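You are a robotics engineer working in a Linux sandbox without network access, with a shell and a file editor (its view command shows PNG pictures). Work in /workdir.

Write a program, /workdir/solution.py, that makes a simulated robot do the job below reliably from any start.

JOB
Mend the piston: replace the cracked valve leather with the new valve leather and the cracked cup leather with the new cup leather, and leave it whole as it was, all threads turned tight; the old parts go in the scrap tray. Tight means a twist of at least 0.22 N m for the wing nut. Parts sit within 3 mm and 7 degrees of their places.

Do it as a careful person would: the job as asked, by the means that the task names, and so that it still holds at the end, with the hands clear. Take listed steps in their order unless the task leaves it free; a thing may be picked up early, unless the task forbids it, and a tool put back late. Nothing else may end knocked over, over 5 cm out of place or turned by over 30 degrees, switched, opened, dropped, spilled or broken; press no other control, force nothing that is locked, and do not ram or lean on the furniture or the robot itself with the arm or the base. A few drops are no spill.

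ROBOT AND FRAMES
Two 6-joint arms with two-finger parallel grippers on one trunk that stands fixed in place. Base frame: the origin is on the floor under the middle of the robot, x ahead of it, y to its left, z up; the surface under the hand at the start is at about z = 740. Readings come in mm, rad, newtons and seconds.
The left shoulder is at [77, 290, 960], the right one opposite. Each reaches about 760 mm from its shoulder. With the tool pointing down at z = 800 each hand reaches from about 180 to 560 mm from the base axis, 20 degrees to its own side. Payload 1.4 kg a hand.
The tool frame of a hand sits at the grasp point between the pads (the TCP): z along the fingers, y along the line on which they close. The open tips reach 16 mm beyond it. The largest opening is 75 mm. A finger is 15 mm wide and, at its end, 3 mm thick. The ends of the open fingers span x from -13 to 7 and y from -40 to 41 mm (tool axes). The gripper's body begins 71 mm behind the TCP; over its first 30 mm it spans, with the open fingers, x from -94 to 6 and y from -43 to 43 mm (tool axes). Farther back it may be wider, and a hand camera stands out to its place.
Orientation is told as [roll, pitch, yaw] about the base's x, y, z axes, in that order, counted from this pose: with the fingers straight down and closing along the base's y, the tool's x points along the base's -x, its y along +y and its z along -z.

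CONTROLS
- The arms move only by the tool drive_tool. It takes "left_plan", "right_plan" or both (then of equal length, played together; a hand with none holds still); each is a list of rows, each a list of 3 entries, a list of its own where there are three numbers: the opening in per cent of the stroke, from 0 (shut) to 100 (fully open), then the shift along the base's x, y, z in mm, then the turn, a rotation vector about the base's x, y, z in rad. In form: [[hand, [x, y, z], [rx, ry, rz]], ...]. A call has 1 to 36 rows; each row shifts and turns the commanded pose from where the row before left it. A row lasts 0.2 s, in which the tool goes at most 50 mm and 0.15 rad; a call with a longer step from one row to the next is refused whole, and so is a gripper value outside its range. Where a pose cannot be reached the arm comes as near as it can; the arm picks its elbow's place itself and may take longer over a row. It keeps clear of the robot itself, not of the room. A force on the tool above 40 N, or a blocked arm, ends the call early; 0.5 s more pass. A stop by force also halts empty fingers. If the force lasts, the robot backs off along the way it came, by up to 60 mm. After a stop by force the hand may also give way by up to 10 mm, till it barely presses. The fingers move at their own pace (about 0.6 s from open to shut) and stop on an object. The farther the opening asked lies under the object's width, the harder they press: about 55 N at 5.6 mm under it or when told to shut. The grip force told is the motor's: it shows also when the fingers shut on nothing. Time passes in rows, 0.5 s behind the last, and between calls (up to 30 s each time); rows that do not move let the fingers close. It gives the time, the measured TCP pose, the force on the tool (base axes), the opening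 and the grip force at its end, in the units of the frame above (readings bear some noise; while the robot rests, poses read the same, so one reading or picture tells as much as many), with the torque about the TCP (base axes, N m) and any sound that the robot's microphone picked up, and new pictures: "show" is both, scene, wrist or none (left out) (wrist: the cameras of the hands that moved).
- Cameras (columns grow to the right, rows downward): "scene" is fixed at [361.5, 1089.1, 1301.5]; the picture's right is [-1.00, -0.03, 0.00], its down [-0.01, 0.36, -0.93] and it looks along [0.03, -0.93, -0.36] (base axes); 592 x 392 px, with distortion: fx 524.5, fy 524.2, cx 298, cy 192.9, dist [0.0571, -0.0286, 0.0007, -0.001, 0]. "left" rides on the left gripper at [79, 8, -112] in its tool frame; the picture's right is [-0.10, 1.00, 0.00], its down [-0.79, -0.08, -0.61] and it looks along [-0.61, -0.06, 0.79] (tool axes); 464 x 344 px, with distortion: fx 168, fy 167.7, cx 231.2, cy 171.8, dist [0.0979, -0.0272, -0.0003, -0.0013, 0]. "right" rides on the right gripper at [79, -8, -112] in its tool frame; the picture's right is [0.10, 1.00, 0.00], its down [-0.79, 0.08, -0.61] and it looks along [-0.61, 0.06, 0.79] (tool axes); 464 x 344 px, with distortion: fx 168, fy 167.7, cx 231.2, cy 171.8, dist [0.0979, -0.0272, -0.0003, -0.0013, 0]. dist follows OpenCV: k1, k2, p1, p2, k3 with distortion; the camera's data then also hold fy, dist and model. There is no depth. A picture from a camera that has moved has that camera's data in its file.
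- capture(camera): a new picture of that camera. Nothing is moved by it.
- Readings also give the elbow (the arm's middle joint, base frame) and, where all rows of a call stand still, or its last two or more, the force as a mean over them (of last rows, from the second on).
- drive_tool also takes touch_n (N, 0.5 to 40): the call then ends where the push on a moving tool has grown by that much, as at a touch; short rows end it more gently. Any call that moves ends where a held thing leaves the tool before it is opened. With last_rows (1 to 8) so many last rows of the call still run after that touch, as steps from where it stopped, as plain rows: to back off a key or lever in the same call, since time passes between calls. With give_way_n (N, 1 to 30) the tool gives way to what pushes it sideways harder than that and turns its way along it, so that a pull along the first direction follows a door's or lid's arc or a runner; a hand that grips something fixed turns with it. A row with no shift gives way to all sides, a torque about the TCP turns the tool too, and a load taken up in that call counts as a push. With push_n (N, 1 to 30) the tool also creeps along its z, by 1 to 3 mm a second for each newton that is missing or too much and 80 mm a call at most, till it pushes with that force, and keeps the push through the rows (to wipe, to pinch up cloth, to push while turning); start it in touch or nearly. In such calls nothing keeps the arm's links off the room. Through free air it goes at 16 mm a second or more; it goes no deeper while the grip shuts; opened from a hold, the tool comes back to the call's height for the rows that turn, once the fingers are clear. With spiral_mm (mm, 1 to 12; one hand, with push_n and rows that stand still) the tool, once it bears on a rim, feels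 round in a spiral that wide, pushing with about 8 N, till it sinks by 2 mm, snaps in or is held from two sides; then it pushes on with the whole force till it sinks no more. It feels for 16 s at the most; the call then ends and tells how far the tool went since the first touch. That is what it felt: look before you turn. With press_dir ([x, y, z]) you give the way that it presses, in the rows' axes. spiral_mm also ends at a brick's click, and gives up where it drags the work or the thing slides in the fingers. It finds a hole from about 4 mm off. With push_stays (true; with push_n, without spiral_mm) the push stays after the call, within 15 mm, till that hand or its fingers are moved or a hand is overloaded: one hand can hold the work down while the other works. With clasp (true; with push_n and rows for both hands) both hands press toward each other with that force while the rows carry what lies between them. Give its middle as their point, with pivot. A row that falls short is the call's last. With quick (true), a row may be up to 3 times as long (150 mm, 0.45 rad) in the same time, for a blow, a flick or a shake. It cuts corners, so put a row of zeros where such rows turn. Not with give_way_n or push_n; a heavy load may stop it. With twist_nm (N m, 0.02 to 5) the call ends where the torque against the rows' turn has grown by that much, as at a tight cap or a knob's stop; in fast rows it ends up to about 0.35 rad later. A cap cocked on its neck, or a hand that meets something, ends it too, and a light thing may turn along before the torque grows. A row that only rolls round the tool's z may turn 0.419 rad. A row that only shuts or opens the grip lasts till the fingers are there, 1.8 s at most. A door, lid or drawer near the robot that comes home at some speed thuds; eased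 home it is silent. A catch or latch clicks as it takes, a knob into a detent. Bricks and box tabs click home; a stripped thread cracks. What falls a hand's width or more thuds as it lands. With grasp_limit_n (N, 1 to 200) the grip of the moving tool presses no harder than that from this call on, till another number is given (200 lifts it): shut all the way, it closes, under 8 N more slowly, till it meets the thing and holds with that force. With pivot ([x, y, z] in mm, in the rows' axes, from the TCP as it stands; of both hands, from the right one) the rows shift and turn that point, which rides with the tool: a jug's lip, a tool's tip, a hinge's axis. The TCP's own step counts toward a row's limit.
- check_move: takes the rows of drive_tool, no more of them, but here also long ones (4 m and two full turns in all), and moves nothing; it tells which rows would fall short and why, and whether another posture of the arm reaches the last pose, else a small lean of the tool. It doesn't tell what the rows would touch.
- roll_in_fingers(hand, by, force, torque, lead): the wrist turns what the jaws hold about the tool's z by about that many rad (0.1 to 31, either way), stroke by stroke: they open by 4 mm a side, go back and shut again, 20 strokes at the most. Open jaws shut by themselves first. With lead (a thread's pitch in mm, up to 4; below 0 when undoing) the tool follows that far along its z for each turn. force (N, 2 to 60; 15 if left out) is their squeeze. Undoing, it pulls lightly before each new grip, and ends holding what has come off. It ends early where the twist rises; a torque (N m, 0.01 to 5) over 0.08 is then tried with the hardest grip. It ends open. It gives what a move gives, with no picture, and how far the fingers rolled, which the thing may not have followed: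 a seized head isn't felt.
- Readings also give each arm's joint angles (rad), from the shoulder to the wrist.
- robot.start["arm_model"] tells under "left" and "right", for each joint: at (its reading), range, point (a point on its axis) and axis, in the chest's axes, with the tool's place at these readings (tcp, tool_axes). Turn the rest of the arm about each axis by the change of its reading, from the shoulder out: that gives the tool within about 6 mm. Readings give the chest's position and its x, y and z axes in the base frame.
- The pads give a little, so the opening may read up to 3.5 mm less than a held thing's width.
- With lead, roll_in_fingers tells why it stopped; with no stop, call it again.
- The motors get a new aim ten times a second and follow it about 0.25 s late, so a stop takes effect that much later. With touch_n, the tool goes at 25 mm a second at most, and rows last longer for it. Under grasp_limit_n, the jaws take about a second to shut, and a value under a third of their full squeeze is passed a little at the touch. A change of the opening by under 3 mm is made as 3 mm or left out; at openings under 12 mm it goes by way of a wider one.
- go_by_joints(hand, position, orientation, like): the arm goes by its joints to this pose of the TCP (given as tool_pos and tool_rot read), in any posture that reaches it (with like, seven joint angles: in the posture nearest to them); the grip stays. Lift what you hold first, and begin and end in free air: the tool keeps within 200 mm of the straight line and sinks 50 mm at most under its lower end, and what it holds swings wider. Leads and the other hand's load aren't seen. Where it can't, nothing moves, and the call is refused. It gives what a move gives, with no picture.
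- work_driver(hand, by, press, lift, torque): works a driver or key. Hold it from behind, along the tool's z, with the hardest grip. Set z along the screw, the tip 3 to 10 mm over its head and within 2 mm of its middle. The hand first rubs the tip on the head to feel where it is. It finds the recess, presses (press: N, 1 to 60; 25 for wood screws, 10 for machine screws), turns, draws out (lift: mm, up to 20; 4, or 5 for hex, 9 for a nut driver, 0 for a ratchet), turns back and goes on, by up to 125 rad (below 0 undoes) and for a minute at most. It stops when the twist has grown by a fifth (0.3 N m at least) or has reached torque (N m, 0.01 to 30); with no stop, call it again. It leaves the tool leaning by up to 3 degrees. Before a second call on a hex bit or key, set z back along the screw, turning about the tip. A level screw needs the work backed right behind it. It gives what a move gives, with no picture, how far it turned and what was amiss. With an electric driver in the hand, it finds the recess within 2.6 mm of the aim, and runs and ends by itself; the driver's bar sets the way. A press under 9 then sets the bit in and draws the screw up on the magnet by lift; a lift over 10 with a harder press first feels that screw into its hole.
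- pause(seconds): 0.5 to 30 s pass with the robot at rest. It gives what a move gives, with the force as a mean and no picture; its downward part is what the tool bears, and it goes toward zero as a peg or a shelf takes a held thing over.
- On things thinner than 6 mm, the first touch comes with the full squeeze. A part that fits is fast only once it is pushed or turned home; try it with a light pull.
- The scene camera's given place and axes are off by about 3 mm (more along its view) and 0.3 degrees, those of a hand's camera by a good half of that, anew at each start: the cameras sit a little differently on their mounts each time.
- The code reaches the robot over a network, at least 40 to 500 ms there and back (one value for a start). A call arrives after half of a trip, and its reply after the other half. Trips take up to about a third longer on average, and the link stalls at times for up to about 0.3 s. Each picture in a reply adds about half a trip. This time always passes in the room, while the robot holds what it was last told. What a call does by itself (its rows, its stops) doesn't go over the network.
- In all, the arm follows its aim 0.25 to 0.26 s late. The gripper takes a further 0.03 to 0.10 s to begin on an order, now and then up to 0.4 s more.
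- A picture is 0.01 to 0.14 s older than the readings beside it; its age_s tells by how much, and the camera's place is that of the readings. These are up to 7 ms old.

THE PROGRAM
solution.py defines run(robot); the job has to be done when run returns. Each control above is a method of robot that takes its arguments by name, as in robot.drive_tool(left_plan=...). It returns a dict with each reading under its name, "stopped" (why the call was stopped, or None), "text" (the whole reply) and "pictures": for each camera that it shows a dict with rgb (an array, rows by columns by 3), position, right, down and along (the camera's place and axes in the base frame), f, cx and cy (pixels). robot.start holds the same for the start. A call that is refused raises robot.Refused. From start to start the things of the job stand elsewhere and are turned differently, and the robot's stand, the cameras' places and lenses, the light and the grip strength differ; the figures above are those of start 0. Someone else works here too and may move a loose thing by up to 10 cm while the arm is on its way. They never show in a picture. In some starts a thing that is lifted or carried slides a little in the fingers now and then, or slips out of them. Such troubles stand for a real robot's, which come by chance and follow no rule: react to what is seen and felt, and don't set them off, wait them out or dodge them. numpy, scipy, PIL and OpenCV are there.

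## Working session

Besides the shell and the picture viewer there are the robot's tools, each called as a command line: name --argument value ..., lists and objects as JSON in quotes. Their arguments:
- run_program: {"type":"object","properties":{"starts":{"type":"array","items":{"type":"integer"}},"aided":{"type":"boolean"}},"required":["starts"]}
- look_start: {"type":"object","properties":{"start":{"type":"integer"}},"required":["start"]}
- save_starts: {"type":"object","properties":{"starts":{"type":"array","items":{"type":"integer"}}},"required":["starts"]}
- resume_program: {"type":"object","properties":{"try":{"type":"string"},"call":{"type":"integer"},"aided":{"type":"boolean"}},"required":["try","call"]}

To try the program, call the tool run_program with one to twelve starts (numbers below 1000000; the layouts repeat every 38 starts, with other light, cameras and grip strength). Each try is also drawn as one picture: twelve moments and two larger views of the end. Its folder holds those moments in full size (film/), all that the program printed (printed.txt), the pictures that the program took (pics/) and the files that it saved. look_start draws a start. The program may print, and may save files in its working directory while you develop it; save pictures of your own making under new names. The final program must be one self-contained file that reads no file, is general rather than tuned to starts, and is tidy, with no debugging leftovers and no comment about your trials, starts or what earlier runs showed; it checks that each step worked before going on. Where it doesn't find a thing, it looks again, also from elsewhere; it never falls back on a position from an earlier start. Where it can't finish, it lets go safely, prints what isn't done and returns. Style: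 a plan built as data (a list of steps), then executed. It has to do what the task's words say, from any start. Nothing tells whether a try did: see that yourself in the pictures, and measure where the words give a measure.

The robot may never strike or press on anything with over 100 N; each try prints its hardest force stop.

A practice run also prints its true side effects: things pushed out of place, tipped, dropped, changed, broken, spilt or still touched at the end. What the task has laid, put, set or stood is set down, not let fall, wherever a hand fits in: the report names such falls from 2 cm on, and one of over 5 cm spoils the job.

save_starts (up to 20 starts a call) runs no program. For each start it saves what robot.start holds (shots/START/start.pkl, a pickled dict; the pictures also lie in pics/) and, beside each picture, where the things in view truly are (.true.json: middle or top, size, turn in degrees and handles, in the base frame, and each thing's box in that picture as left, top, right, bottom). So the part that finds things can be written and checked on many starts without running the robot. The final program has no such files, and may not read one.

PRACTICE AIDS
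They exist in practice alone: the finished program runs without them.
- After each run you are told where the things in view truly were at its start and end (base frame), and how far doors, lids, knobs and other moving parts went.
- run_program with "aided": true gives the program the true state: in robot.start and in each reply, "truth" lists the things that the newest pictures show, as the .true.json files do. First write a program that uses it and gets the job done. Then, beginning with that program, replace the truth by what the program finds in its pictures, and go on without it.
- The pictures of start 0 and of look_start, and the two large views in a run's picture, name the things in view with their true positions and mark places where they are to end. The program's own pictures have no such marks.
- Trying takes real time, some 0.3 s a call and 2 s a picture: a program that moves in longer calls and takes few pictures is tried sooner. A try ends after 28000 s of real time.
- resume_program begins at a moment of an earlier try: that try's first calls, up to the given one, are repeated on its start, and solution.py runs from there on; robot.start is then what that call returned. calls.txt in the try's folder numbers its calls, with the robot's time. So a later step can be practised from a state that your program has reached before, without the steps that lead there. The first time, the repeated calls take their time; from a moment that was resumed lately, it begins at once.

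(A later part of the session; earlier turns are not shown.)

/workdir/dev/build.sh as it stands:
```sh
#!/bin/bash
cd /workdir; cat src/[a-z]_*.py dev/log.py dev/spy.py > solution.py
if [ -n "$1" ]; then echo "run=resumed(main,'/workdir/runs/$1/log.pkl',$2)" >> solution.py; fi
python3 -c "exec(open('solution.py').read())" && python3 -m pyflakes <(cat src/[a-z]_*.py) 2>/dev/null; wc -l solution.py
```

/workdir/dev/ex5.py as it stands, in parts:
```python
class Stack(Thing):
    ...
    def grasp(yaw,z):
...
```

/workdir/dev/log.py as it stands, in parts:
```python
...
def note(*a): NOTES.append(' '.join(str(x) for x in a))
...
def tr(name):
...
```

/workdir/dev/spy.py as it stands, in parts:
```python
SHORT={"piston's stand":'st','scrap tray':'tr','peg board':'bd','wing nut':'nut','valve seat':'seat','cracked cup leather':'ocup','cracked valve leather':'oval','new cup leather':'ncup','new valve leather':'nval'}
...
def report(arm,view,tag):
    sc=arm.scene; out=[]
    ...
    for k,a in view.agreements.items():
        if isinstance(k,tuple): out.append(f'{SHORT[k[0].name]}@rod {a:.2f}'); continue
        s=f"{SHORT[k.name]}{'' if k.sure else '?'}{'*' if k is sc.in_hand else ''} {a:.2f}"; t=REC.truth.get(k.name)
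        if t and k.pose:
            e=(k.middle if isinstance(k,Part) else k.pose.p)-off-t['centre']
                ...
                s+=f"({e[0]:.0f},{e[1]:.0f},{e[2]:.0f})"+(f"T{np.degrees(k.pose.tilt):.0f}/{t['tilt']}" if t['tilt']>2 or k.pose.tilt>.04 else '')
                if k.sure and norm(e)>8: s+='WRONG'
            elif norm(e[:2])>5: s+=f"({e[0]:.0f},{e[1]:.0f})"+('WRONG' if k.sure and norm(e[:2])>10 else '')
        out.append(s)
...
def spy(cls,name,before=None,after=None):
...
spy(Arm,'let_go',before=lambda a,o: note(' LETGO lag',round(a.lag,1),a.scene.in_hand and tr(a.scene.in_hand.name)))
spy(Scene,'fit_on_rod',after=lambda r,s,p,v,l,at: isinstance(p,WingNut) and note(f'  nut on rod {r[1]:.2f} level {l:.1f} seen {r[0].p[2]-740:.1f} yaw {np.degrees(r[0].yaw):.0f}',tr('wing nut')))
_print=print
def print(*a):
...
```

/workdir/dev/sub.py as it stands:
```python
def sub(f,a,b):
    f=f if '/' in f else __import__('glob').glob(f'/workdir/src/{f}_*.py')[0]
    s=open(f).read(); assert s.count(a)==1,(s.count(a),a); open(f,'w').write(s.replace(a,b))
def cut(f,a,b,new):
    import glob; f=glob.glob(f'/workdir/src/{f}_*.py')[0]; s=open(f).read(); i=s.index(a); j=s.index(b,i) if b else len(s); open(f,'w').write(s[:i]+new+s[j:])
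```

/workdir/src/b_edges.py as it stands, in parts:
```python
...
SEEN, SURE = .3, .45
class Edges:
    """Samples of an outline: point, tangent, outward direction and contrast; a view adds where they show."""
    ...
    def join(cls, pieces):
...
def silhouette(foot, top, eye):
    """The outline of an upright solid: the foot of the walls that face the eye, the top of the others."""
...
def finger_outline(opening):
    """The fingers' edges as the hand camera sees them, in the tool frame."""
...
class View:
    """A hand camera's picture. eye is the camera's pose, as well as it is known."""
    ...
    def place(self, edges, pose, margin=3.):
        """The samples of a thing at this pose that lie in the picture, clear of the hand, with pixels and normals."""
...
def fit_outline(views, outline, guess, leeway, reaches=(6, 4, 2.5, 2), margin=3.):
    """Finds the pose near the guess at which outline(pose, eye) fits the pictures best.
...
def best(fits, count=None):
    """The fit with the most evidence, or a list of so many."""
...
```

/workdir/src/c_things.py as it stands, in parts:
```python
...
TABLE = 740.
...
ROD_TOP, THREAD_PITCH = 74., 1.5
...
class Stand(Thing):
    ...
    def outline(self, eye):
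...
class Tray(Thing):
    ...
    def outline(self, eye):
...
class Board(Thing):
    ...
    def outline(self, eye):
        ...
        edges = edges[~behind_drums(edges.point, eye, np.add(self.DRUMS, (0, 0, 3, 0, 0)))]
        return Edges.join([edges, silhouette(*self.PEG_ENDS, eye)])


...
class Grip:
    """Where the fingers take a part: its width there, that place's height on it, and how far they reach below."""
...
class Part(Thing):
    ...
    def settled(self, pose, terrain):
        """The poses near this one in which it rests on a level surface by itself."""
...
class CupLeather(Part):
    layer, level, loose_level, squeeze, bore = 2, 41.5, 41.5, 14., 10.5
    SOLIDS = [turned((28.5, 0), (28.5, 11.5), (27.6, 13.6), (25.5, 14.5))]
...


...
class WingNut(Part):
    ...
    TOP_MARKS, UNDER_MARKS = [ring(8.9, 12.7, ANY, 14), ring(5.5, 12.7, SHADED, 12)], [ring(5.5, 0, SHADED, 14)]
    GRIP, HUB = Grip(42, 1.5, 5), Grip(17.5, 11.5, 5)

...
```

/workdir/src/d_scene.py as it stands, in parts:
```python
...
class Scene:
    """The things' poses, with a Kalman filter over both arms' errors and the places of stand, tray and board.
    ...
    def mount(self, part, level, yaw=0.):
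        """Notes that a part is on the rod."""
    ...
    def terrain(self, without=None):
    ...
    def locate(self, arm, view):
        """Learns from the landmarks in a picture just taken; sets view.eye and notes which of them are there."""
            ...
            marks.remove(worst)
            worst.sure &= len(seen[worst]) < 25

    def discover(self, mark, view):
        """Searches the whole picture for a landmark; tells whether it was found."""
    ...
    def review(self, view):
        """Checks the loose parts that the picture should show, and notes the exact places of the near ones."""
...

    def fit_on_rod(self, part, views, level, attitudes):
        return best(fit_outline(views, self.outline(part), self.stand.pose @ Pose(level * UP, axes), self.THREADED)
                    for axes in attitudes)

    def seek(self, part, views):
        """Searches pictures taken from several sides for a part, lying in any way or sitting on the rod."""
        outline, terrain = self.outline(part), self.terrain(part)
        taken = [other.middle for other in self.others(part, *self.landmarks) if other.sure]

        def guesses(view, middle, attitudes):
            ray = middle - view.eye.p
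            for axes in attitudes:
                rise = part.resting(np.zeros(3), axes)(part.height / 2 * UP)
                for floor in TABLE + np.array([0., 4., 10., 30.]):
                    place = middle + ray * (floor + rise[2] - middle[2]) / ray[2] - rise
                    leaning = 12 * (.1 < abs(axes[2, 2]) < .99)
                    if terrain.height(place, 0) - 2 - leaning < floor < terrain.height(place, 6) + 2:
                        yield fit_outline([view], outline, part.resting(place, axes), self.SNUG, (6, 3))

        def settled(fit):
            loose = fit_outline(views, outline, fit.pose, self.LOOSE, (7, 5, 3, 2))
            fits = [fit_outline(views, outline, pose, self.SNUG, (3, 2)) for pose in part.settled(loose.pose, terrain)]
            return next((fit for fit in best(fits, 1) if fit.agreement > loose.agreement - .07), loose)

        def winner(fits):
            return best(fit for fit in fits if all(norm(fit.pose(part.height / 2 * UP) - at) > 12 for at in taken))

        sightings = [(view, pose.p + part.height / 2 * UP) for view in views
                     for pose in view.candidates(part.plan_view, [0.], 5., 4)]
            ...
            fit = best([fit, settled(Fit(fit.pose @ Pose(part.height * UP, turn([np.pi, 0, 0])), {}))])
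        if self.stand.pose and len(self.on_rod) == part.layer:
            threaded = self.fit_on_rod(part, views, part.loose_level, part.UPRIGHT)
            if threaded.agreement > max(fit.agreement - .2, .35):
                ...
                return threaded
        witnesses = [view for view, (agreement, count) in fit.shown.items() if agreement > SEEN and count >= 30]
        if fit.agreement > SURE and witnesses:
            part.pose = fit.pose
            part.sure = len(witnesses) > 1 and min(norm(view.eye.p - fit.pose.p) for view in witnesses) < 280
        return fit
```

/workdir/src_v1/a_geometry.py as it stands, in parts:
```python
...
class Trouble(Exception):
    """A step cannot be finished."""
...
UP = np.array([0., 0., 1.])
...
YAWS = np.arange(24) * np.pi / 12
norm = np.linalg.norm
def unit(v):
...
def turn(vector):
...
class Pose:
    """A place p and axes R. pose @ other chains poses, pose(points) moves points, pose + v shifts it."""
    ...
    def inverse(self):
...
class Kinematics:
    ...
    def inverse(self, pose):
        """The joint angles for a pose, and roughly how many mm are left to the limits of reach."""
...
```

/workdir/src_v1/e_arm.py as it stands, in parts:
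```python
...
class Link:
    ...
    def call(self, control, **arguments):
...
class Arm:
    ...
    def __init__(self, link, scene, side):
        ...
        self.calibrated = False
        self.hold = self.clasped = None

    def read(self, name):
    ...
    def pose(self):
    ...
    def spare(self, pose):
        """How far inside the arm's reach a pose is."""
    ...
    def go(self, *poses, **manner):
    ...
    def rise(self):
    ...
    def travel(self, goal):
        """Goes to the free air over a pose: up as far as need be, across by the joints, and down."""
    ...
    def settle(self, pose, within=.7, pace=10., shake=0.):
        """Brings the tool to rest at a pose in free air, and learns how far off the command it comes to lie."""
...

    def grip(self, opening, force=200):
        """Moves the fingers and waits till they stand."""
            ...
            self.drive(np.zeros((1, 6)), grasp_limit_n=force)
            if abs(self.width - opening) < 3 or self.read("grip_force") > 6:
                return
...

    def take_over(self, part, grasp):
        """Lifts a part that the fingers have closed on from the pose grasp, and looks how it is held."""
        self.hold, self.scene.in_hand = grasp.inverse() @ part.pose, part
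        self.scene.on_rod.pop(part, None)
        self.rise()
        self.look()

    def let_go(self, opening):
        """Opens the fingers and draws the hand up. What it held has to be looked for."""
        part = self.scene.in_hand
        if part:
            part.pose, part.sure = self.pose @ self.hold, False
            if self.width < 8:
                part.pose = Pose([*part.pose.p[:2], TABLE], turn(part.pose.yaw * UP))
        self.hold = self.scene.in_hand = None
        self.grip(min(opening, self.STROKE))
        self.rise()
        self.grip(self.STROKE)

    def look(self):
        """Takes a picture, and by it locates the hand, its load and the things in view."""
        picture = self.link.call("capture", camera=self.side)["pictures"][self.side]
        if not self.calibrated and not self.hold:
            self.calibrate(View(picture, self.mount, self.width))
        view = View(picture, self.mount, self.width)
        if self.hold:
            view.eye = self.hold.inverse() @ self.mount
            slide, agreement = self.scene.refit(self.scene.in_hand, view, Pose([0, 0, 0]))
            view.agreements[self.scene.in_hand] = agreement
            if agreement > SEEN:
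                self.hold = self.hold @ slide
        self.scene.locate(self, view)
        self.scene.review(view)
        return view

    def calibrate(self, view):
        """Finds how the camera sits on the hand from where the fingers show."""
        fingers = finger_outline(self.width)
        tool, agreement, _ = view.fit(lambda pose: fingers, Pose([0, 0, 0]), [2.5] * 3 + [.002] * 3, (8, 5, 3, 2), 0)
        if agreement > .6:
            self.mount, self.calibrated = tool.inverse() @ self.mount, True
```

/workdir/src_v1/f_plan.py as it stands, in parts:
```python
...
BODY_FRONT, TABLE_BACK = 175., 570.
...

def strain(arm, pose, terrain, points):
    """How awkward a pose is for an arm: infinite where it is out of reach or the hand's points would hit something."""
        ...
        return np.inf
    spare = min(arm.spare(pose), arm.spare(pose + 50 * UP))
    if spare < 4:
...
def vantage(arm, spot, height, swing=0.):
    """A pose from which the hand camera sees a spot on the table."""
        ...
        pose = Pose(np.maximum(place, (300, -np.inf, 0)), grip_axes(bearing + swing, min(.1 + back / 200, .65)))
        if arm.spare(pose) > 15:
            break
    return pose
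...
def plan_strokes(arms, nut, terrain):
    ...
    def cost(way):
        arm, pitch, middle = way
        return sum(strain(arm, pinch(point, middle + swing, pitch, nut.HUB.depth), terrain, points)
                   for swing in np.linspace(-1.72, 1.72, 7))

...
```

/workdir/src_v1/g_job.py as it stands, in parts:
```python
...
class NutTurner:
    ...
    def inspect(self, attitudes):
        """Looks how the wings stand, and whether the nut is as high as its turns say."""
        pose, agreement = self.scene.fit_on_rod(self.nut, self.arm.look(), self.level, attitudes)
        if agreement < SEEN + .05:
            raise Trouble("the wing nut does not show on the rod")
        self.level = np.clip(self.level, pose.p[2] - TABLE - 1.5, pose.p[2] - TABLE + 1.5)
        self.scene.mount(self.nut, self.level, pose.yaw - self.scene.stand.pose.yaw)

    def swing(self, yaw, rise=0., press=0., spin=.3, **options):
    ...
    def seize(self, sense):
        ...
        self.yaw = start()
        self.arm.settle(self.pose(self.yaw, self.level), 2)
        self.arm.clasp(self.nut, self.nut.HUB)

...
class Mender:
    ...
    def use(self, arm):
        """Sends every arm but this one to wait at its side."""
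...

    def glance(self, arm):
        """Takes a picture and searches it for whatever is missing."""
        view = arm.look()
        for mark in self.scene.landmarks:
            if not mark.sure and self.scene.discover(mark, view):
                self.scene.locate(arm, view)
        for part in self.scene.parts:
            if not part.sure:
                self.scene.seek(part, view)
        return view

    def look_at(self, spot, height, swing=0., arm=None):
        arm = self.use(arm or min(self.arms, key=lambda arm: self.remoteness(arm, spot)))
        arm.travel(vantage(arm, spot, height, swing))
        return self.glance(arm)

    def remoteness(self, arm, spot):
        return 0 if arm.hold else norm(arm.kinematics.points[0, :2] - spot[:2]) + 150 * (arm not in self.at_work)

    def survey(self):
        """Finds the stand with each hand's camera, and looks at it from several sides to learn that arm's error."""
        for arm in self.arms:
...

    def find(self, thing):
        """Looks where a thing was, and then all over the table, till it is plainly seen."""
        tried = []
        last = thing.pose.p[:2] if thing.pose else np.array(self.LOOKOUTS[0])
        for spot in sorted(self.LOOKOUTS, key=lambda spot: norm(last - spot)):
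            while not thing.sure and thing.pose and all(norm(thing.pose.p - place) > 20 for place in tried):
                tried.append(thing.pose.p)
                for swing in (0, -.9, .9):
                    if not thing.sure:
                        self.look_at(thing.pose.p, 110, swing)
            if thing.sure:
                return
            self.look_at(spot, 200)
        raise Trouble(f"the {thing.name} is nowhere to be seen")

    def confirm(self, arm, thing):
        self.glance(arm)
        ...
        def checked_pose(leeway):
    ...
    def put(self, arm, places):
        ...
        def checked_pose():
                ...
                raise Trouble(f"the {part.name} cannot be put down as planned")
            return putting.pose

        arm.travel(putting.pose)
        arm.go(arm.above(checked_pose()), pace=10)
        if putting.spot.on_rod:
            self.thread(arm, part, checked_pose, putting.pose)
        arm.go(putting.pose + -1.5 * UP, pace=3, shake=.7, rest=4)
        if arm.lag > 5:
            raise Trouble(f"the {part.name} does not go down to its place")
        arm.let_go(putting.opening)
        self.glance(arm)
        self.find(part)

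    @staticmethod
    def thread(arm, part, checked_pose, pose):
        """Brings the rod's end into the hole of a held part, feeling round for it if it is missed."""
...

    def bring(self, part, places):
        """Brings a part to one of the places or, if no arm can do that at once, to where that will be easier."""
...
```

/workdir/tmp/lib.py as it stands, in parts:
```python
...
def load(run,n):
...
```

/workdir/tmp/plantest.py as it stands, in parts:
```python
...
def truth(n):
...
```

```bash
cd /workdir; cat > tmp/edit1.py <<'EOF'
import sys; sys.path.insert(0,'/workdir/dev')
from sub import *
# ---- arm
cut('e','    def take_over(self, part, grasp):',None,'''    def take_over(self, part, grasp):
        """Lifts a part that the fingers have closed on from the pose grasp, and looks how it is held."""
        self.grasp, self.hold, self.scene.in_hand = grasp, grasp.inverse() @ part.pose, part
        self.scene.on_rod.pop(part, None)
        self.rise()
        self.look()

    def let_go(self, opening):
        """Opens the fingers and draws the hand up. What it held has to be looked for."""
        part = self.scene.in_hand
        if part:
            part.pose, part.sure = self.pose @ self.hold, False
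            if self.width < 8:
                part.pose = Pose([*part.pose.p[:2], TABLE], turn(part.pose.yaw * UP))
        self.hold = self.scene.in_hand = None
        self.grip(min(opening, self.STROKE))
        self.rise()
        self.grip(self.STROKE)

    def look(self):
        """Takes a picture, and by it locates the hand, its load and the things in view."""
        picture = self.link.call("capture", camera=self.side)["pictures"][self.side]
        if not self.calibrated and not self.hold:
            self.calibrate(View(picture, self.mount, self.width))
        view = View(picture, self.mount, self.width)
        if self.hold:
            self.check_hold(view)
        self.scene.locate(self, view)
        self.scene.review(view)
        return view

    def calibrate(self, view):
        """Finds how the camera sits on the hand from where the fingers show."""
        fingers = finger_outline(self.width)
        fit = fit_outline([view], lambda pose, eye: fingers, Pose([0, 0, 0]), [2.5] * 3 + [.002] * 3, (8, 5, 3, 2), 0)
        if fit.agreement > .6:
            self.mount, self.calibrated = fit.pose.inverse() @ self.mount, True

    def check_hold(self, view):
        """Finds how a part sits in the fingers: level as it was taken, unless it has plainly slid."""
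        part, view.eye = self.scene.in_hand, self.grasp @ self.mount
        fit = fit_outline([view], self.scene.outline(part), self.grasp @ self.hold, Scene.SNUG)
        slid = fit_outline([view], self.scene.outline(part), fit.pose, Scene.LOOSE)
        if slid.agreement > max(fit.agreement + .15, .55):
            fit = slid
        view.agreements[part] = fit.agreement
        if fit.agreement > SEEN:
            self.hold = self.grasp.inverse() @ fit.pose
''')
sub('e','self.hold = self.clasped = None','self.grasp = self.hold = self.clasped = None')
sub('e','self.read("grip_force") > 6','self.read("grip_force") > 3')
# ---- scene
cut('d','    def fit_on_rod(self','    def seek(self','''    def fit_on_rod(self, part, views, level, attitudes):
        return best(fit_outline(views, self.outline(part), self.stand.pose @ Pose(level * UP, axes), self.THREADED)
                    for axes in attitudes)

    def shows_on_rod(self, part, views, least=0.):
        """Notes and tells whether a part sits on the rod as its next layer."""
        if self.stand.pose and len(self.on_rod) == part.layer:
            fit = self.fit_on_rod(part, views, part.loose_level, part.UPRIGHT)
            if fit.agreement > max(least, SEEN + .05):
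                self.mount(part, fit.pose.p[2] - TABLE, fit.pose.yaw - self.stand.pose.yaw)
        return part in self.on_rod

    def settled_fit(self, part, views, pose, reaches):
        """The best fit of a part that rests level near this pose."""
        return best(fit_outline(views, self.outline(part), resting, self.SNUG, reaches)
                    for resting in part.settled(pose, self.terrain(part)))

    def verify(self, part, view):
        """Checks that a part rests where it was let go."""
        if norm((part.middle - self.stand.pose.p)[:2]) < 10:
            self.shows_on_rod(part, [view])
            return
        fit = self.settled_fit(part, [view], part.pose, (6, 4, 2.5, 2))
        if fit.agreement > SURE + .1:
            part.pose, part.sure = fit.pose, True

''')
cut('d','        def settled(fit):','        sightings =','''        def settled(fit):
            loose = fit_outline(views, outline, fit.pose, self.LOOSE, (7, 5, 3, 2))
            level = self.settled_fit(part, views, loose.pose, (3, 2))
            return level if level.pose and level.agreement > loose.agreement - .07 else loose

        def winner(fits):
            return best(fit for fit in fits if all(norm(fit.pose(part.height / 2 * UP) - at) > 26 for at in taken))

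''')
cut('d','''        if self.stand.pose and len(self.on_rod) == part.layer:
            threaded''',None,'''        witnesses = [view for view, (agreement, count) in fit.shown.items() if agreement > SEEN and count >= 30]
        if not self.shows_on_rod(part, views, fit.agreement - .2) and fit.agreement > SURE and witnesses:
            part.pose = fit.pose
            part.sure = (len(witnesses) > 1 and min(norm(view.eye.p - fit.pose.p) for view in witnesses) < 280
                         and fit.evidence > (18 if fit.pose.tilt < .1 else 35))
        return fit
''')
# ---- job
sub('g','''        pose, agreement = self.scene.fit_on_rod(self.nut, self.arm.look(), self.level, attitudes)
        if agreement < SEEN + .05:
            raise Trouble("the wing nut does not show on the rod")
        self.level = np.clip(self.level, pose.p[2] - TABLE - 1.5, pose.p[2] - TABLE + 1.5)
        self.scene.mount(self.nut, self.level, pose.yaw - self.scene.stand.pose.yaw)
''','''        fit = self.scene.fit_on_rod(self.nut, [self.arm.look()], self.level, attitudes)
        if fit.agreement < SEEN + .05:
            raise Trouble("the wing nut does not show on the rod")
        seen = self.scene.stand.pose.inverse() @ fit.pose
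        self.level = np.clip(self.level, seen.p[2] - 1.5, seen.p[2] + 1.5)
        self.scene.mount(self.nut, self.level, seen.yaw)
''')
cut('g','    def glance(self, arm):','    def remoteness','''    def glance(self, arm):
        """Takes a picture and searches it for the landmarks that are missing."""
        view = arm.look()
        for mark in self.scene.landmarks:
            if not mark.sure and self.scene.discover(mark, view):
                self.scene.locate(arm, view)
        return view

    def look_at(self, spot, height, swing=0., arm=None):
        arm = self.use(arm or min(self.arms, key=lambda arm: self.remoteness(arm, spot)))
        arm.travel(vantage(arm, spot, height, swing))
        return self.glance(arm)

    def search(self, spot, height):
        """Looks at a spot from three sides, and searches these pictures for whatever is missing."""
        views = [self.look_at(spot, height, swing) for swing in (-.9, 0, .9)]
        for part in self.scene.parts:
            if not part.sure:
                self.scene.seek(part, views)

''')
cut('g','    def find(self, thing):','    def confirm','''    def find(self, thing):
        """Looks where a thing was or seems to be, and all over the table, till it is plainly seen."""
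        lookouts, tried = list(self.LOOKOUTS), []
        while not thing.sure:
            likely = (thing.pose or self.scene.board.pose or self.scene.stand.pose).p[:2]
            if len(tried) < 6 and all(norm(likely - place) > 20 for place in tried):
                tried += [likely] * bool(thing.pose)
                self.search(likely, 110 if thing.pose else 150)
            elif lookouts:
                lookouts.sort(key=lambda spot: norm(likely - spot))
                self.search(lookouts.pop(0), 170)
            else:
                raise Trouble(f"the {thing.name} is nowhere to be seen")

''')
EOF
python3 tmp/edit1.py; grep -n "ncup\|nval" runs/014_start0/notes.txt | head -20 | cut -c1-200; python3 - <<'EOF'
import json,glob,numpy as np
for n in range(38):
    T={}
    for f in glob.glob(f'/workdir/shots/{n}/pics/*.true.json'):
        for t in json.load(open(f))['things']:
            if 'centre' in t: T[t['name']]=t
    print(n,*[ (k[:9],T[k]['centre'],T[k]['yaw'] if 'board' in k else T[k]['tilt']) for k in ('wing nut','peg board','new valve leather','new cup leather') if k in T])
EOF
```

```text
5:  G3 l st 0.91 tr 0.77(11,1)WRONG bd 0.73(-9,-1) ncup? 0.74(-6,-2,0) nval? 0.43(350,-305,-30)
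8:  G5 l st 0.91 tr 0.70 ncup 0.56(74,-219,6)T47/0WRONG nval? 0.42(343,-322,-20)T26/0
11:  G7 l st 0.95 tr 0.64 bd 0.67 ncup 0.38(69,-226,9)T62/0WRONG nval? 0.46(328,-297,-12)T52/0
15:  G10 r st 0.88 tr 0.77 bd 0.64 ncup? 0.73(-1,1,0) nval? 0.65(-2,4,-0)
18:  G12 r st 0.96 tr 0.78 bd 0.64 ncup? 0.66(362,-191,-12)T169/0 nval? 0.54(174,-482,-12)T52/0
21:  G14 r st 0.90 bd 0.71 ncup? 0.44(344,-191,1)T154/0 nval? 0.44(333,-267,-2)T52/0
24:  G16 r ncup? 0.54(359,-181,-6) nval? 0.47(324,-305,-10)T26/0
27:  G18 r tr 0.72 ncup? 0.54(356,-195,2)T26/0 nval? 0.47(315,-300,-10)T26/0
30:  G20 r st 0.80 bd 0.47 ncup? 0.36(358,-193,2)T26/0 nval? 0.48(336,-250,-20)T26/0
33:  G22 r ncup? 0.50(345,-169,2)T26/0 nval? 0.42(314,-281,10)T26/0
36:  G24 r tr 0.98 ncup 0.57(341,-197,2)T165/0WRONG nval? 0.50(312,-288,11)T17/0
39:  G26 r st 0.79 bd 0.45 ncup? 0.42(333,-167,9)T43/0 nval? 0.34(312,-288,11)T17/0
42:  G28 r ncup 0.57(355,-171,-10)T180/0WRONG nval? 0.43(318,-298,-10)T26/0
45:  G30 r tr 0.98 ncup 0.56(347,-216,12)T90/0WRONG nval? 0.46(360,-280,-12)T52/0
48:  G32 r st 0.81 bd 0.45 ncup? 0.40(347,-215,12)T90/0 nval? 0.41(326,-269,-20)T26/0
51:  G34 r ncup? 0.48(352,-186,6)T26/0 nval? 0.45(338,-263,-2)T52/0
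54:  G36 r tr 0.97 ncup? 0.55(361,-184,2)T26/0 nval? 0.52(343,-330,-12)T52/0
57:  G38 r st 0.76 bd 0.43 ncup? 0.50(342,-145,12)T90/0 nval? 0.50(315,-274,-10)T26/0
60:  G40 r ncup? 0.58(323,-183,38)T129/0 nval? 0.44(303,-318,18)T52/0
63:  G42 r ncup? 0.54(352,-167,-10)T180/0 nval? 0.55(334,-305,-8)T52/0
0 ('wing nut', [435.0, -20.0, 808.0], 0) ('peg board', [389.0, 213.0, 759.0], -117.0) ('new valve', [352.0, 232.0, 772.0], 0) ('new cup l', [347.0, 124.0, 757.0], 0)
1 ('wing nut', [485.0, -70.0, 808.0], 0) ('peg board', [573.0, 135.0, 759.0], -76.0) ('new valve', [532.0, 125.0, 772.0], 0) ('new cup l', [389.0, 141.0, 747.0], 0)
2 ('wing nut', [435.0, -70.0, 808.0], 0) ('peg board', [459.0, 139.0, 759.0], -102.0) ('new valve', [417.0, 148.0, 772.0], 0) ('new cup l', [355.0, 225.0, 747.0], 0)
3 ('wing nut', [435.0, -20.0, 808.0], 0) ('peg board', [423.0, 211.0, 759.0], -69.0) ('new valve', [383.0, 196.0, 772.0], 0) ('new cup l', [514.0, 72.0, 747.0], 0)
4 ('wing nut', [485.0, -70.0, 808.0], 0) ('peg board', [510.0, 147.0, 759.0], -82.0) ('new valve', [468.0, 140.0, 772.0], 0) ('new cup l', [549.0, 18.0, 755.0], 17)
5 ('wing nut', [435.0, -20.0, 808.0], 0) ('peg board', [582.0, 93.0, 759.0], -95.0) ('new valve', [540.0, 96.0, 772.0], 0) ('new cup l', [342.0, 161.0, 747.0], 0)
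6 ('wing nut', [485.0, -20.0, 808.0], 0) ('new valve', [562.0, 188.0, 772.0], 0) ('new cup l', [409.0, 14.0, 747.0], 0)
7 ('wing nut', [435.0, -70.0, 808.0], 0) ('peg board', [382.0, 160.0, 759.0], -112.0) ('new valve', [343.0, 175.0, 772.0], 0) ('new cup l', [333.0, 33.0, 755.0], 16)
8 ('wing nut', [485.0, 30.0, 808.0], 0) ('peg board', [617.0, 216.0, 759.0], -102.0) ('new valve', [576.0, 225.0, 772.0], 0) ('new cup l', [391.0, 240.0, 747.0], 0)
9 ('wing nut', [435.0, -70.0, 808.0], 0) ('peg board', [408.0, 140.0, 759.0], -85.0) ('new valve', [365.0, 136.0, 772.0], 0) ('new cup l', [530.0, -62.0, 747.0], 0)
10 ('wing nut', [485.0, -70.0, 808.0], 0) ('peg board', [555.0, 136.0, 759.0], -93.0) ('new valve', [513.0, 138.0, 772.0], 0) ('new cup l', [393.0, 138.0, 747.0], 0)
11 ('wing nut', [485.0, -70.0, 808.0], 0) ('peg board', [544.0, 170.0, 759.0], -96.0) ('new valve', [502.0, 174.0, 772.0], 0) ('new cup l', [386.0, 114.0, 747.0], 0)
12 ('wing nut', [435.0, 80.0, 808.0], 0) ('peg board', [359.0, 312.0, 759.0], -108.0) ('new valve', [318.0, 325.0, 772.0], 0) ('new cup l', [334.0, 92.0, 747.0], 0)
13 ('wing nut', [435.0, -20.0, 808.0], 0) ('peg board', [517.0, 192.0, 759.0], -86.0) ('new valve', [475.0, 189.0, 772.0], 0) ('new cup l', [348.0, 206.0, 747.0], 0)
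14 ('wing nut', [435.0, -20.0, 808.0], 0) ('peg board', [349.0, 182.0, 759.0], -95.0) ('new valve', [306.0, 186.0, 772.0], 0) ('new cup l', [265.0, 257.0, 755.0], 16)
15 ('wing nut', [485.0, 30.0, 808.0], 0) ('peg board', [577.0, 221.0, 759.0], -78.0) ('new valve', [535.0, 212.0, 772.0], 0) ('new cup l', [652.0, 76.0, 747.0], 0)
16 ('wing nut', [435.0, -70.0, 808.0], 0) ('peg board', [396.0, 174.0, 759.0], -71.0) ('new valve', [356.0, 160.0, 772.0], 0) ('new cup l', [343.0, -50.0, 747.0], 0)
17 ('wing nut', [435.0, 80.0, 808.0], 0) ('peg board', [513.0, 273.0, 759.0], -79.0) ('new valve', [471.0, 265.0, 772.0], 0) ('new cup l', [603.0, 123.0, 747.0], 0)
18 ('wing nut', [435.0, -20.0, 808.0], 0) ('peg board', [580.0, 177.0, 759.0], -83.0) ('new valve', [538.0, 172.0, 772.0], 0) ('new cup l', [345.0, 187.0, 747.0], 0)
19 ('wing nut', [435.0, -120.0, 808.0], 0) ('peg board', [551.0, 93.0, 759.0], -104.0) ('new valve', [510.0, 103.0, 772.0], 0) ('new cup l', [567.0, -57.0, 754.0], 13)
20 ('wing nut', [435.0, -70.0, 808.0], 0) ('peg board', [530.0, 145.0, 759.0], -108.0) ('new valve', [489.0, 158.0, 772.0], 0) ('new cup l', [410.0, 54.0, 753.0], 12)
21 ('wing nut', [435.0, -70.0, 808.0], 0) ('peg board', [557.0, 104.0, 759.0], -92.0) ('new valve', [515.0, 106.0, 772.0], 0) ('new cup l', [340.0, 101.0, 747.0], 0)
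22 ('wing nut', [435.0, -20.0, 808.0], 0) ('peg board', [493.0, 157.0, 759.0], -91.0) ('new valve', [451.0, 158.0, 772.0], 0) ('new cup l', [334.0, 142.0, 747.0], 0)
23 ('wing nut', [435.0, -20.0, 808.0], 0) ('peg board', [460.0, 210.0, 759.0], -117.0) ('new valve', [422.0, 229.0, 772.0], 0) ('new cup l', [301.0, 157.0, 747.0], 0)
24 ('wing nut', [485.0, 30.0, 808.0], 0) ('peg board', [603.0, 246.0, 759.0], -87.0) ('new valve', [561.0, 244.0, 772.0], 0) ('new cup l', [572.0, 104.0, 754.0], 14)
25 ('wing nut', [435.0, -20.0, 808.0], 0) ('peg board', [444.0, 185.0, 759.0], -115.0) ('new valve', [405.0, 203.0, 772.0], 0) ('new cup l', [517.0, -39.0, 747.0], 0)
26 ('wing nut', [435.0, 80.0, 808.0], 0) ('peg board', [340.0, 275.0, 759.0], -73.0) ('new valve', [299.0, 263.0, 772.0], 0) ('new cup l', [388.0, 164.0, 757.0], 0)
27 ('wing nut', [485.0, 80.0, 808.0], 0) ('peg board', [639.0, 229.0, 759.0], -93.0) ('new valve', [597.0, 232.0, 772.0], 0) ('new cup l', [391.0, 149.0, 747.0], 0)
28 ('wing nut', [435.0, -20.0, 808.0], 0) ('peg board', [379.0, 165.0, 759.0], -84.0) ('new valve', [336.0, 161.0, 772.0], 0) ('new cup l', [302.0, 46.0, 754.0], 14)
29 ('wing nut', [435.0, -70.0, 808.0], 0) ('peg board', [529.0, 128.0, 759.0], -90.0) ('new valve', [487.0, 127.0, 772.0], 0) ('new cup l', [353.0, 37.0, 747.0], 0)
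30 ('wing nut', [435.0, -120.0, 808.0], 0) ('peg board', [418.0, 80.0, 759.0], -71.0) ('new valve', [378.0, 66.0, 772.0], 0) ('new cup l', [476.0, -44.0, 755.0], 16)
31 ('wing nut', [485.0, -120.0, 808.0], 0) ('new valve', [530.0, 71.0, 772.0], 0) ('new cup l', [401.0, 135.0, 747.0], 0)
32 ('wing nut', [435.0, -20.0, 808.0], 0) ('peg board', [544.0, 182.0, 759.0], -96.0) ('new valve', [502.0, 186.0, 772.0], 0) ('new cup l', [527.0, 49.0, 755.0], 17)
33 ('wing nut', [435.0, -20.0, 808.0], 0) ('peg board', [379.0, 187.0, 759.0], -108.0) ('new valve', [339.0, 200.0, 772.0], 0) ('new cup l', [287.0, 69.0, 754.0], 14)
34 ('wing nut', [485.0, -70.0, 808.0], 0) ('peg board', [554.0, 163.0, 759.0], -101.0) ('new valve', [512.0, 171.0, 772.0], 0) ('new cup l', [394.0, 68.0, 747.0], 0)
35 ('wing nut', [485.0, 30.0, 808.0], 0) ('peg board', [455.0, 221.0, 759.0], -76.0) ('new valve', [414.0, 211.0, 772.0], 0) ('new cup l', [580.0, 31.0, 747.0], 0)
36 ('wing nut', [435.0, -70.0, 808.0], 0) ('peg board', [423.0, 130.0, 759.0], -82.0) ('new valve', [381.0, 124.0, 772.0], 0) ('new cup l', [328.0, -6.0, 747.0], 0)
37 ('wing nut', [435.0, -70.0, 808.0], 0) ('peg board', [499.0, 168.0, 759.0], -95.0) ('new valve', [457.0, 171.0, 772.0], 0) ('new cup l', [524.0, -100.0, 747.0], 0)
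```

```bash
cd /workdir; cat > tmp/edit2.py <<'EOF'
import sys; sys.path.insert(0,'/workdir/dev')
from sub import *
cut('g','    def find(self, thing):','    def confirm','''    def find(self, thing):
        """Looks where a thing was or seems to be, and all over the table, till it is plainly seen."""
        last = thing.pose.p[:2] if thing.pose else np.array(self.LOOKOUTS[0])
        lookouts, tried = sorted(self.LOOKOUTS, key=lambda spot: norm(last - spot)), []
        while not thing.sure:
            if thing.pose and len(tried) < 6 and all(norm(thing.pose.p - place) > 20 for place in tried):
                tried.append(thing.pose.p)
                self.search(thing.pose.p, 110)
            elif lookouts:
                self.search(lookouts.pop(0), 170)
            else:
                raise Trouble(f"the {thing.name} is nowhere to be seen")

''')
sub('f','        if arm.spare(pose) > 15:\n','        if arm.spare(pose) > 15 and place[0] < TABLE_BACK - 30:\n')
sub('f','def strain(arm, pose, terrain, points):','def strain(arm, pose, terrain, points, lift=50.):')
sub('f','arm.spare(pose + 50 * UP))','arm.spare(pose + lift * UP))')
sub('f','''nut.HUB.depth), terrain, points)
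                   for swing in np.linspace(-1.72, 1.72, 7))''','''nut.HUB.depth), terrain, points, 25)
                   for swing in np.linspace(-1.65, 1.65, 7))''')
sub('c','GRIP, HUB = Grip(42, 1.5, 5), Grip(17.5, 11.5, 5)','GRIP, HUB = Grip(42, 1.5, 5), Grip(17.5, 11.5, 4.3)')
sub('c','2, 41.5, 41.5, 14., 10.5','2, 41.5, 41.5, 9., 10.5')
sub('c','''        return Edges.join([edges, silhouette(*self.PEG_ENDS, eye)])''','''        pegs = silhouette(*self.PEG_ENDS, eye)
        return Edges.join([edges, pegs[unit(eye - pegs.point)[:, 2] > .45]])''')
sub('d','worst.sure &= len(seen[worst]) < 25','worst.sure &= len(seen[worst]) < 50')
sub('g','''        self.arm.settle(self.pose(self.yaw, self.level), 2)
''','''        self.arm.settle(self.pose(self.yaw, self.level), 1.2)
''')
cut('g','''        if putting.spot.on_rod:
            self.thread''','    def bring','''        if putting.spot.on_rod:
            arm.settle(at_rod_end(putting.pose) + 7 * UP, 2)
            mouth = at_rod_end(checked_pose())
            arm.settle(mouth + 6 * UP)
            arm.feel_down(mouth + -8 * UP, 1, (2, 3.5, 5))
        arm.feel_down(putting.pose + -1.5 * UP, 3, [1.5] * putting.spot.on_rod)
        arm.let_go(putting.opening)
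        self.scene.verify(part, self.glance(arm))
        self.find(part)

''')
sub('g','''            return putting.pose

''','''            return putting.pose

        def at_rod_end(pose):
            return pose + (TABLE + ROD_TOP - part.bore - (pose @ arm.hold).p[2]) * UP

''')
sub('e','''    def grip(self, opening''','''    def feel_down(self, pose, pace, radii):
        """Lowers a load to a pose. Where it is held up, it feels round for the way on in circles of these radii."""
        self.go(pose, pace=pace, shake=.7, rest=4)
        for radius in radii:
            if self.lag > 5:
                circle = [pose + (radius * np.cos(yaw), radius * np.sin(yaw), 2) for yaw in YAWS]
                self.go(*circle, pose, pace=2, shake=.7, rest=4)
        if self.lag > 5:
            raise Trouble(f"the {self.scene.in_hand.name} does not go down to its place")

    def grip(self, opening''')
# spy
s='/workdir/dev/spy.py'
sub(s,"""        if isinstance(k,tuple): out.append(f'{SHORT[k[0].name]}@rod {a:.2f}'); continue\n""","")
sub(s,"""isinstance(p,WingNut) and note(f'  nut on rod {r[1]:.2f} level {l:.1f} seen {r[0].p[2]-740:.1f} yaw {np.degrees(r[0].yaw):.0f}',tr('wing nut')))""",
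"""note(f'  {SHORT[p.name]} on rod {r.agreement:.2f} level {l:.1f} seen {r.pose.p[2]-740:.1f} yaw {np.degrees(r.pose.yaw):.0f}',tr(p.name)))
def err(sc,p,pose):
    t=REC.truth.get(p.name)
    if not pose: return ''
    if not t or not ORIGIN: return f"{pose.p} T{np.degrees(pose.tilt):.0f}"
    e=pose(p.height/2*UP)-np.r_[sc.stand.pose.p[:2]-ORIGIN[0],0]-t['centre']
    return f"({e[0]:.0f},{e[1]:.0f},{e[2]:.0f})T{np.degrees(pose.tilt):.0f}/{t['tilt']}"+('WRONG' if p.sure and (norm(e)>9 or (p.SIDED and abs(np.degrees(pose.tilt)-t['tilt'])>12)) else '')
spy(Scene,'seek',after=lambda f,s,p,v: note(f"  seek {SHORT[p.name]} sure {p.sure} {f.agreement:.2f} ev {f.evidence:.0f}",[(round(a,2),c) for a,c in f.shown.values()],'ONROD' if p in s.on_rod else err(s,p,f.pose)))
spy(Scene,'verify',after=lambda f,s,p,v: note(f"  verify {SHORT[p.name]} sure {p.sure}",err(s,p,p.pose)))""")
sub(s,"if k.sure and norm(e)>8:","if k.sure and norm(e)>10:")
sub(s,"norm(e[:2])>10 else","norm(e[:2])>14 else")
EOF
python3 tmp/edit2.py; dev/build.sh; python3 tmp/plantest.py 6 8 27 31 14 15
```

```text
1674 solution.py
6 [485. -20.] r0.3 r45:3.0 r45:2.6 r45:1.4 r30:2.8 l60:1.8 r30:0.5 r45:2.2 r45:2.1 26s
8 [485.  30.] l0.3 l45:2.6 r60:2.7 l45:1.5 r45:3.2 l45:1.9 r45:0.5 l45:1.7 l45:2.1 27s
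27 [485.  80.] l0.4 l30:2.5 r60:2.7 l45:1.5 r45:3.5 l60:2.7 l30:0.3 l30:1.7 l30:2.1 25s
31 [ 485. -120.] r0.4 r30:2.5 r45:2.6 r45:1.5 r30:2.6 r60:1.8 r30:0.3 r45:2.1 r30:2.1 40s
14 [435. -20.] r0.3 r30:2.6 r30:2.1 r30:1.4 r30:2.4 l15:1.4 r30:0.2 r75:8.0 r30:1.9 32s
15 [485.  30.] l0.3 l45:2.6 r60:2.7 l45:1.5 r45:3.2 l45:1.3 r45:0.5 l75:7.7 l45:2.1 21s
```

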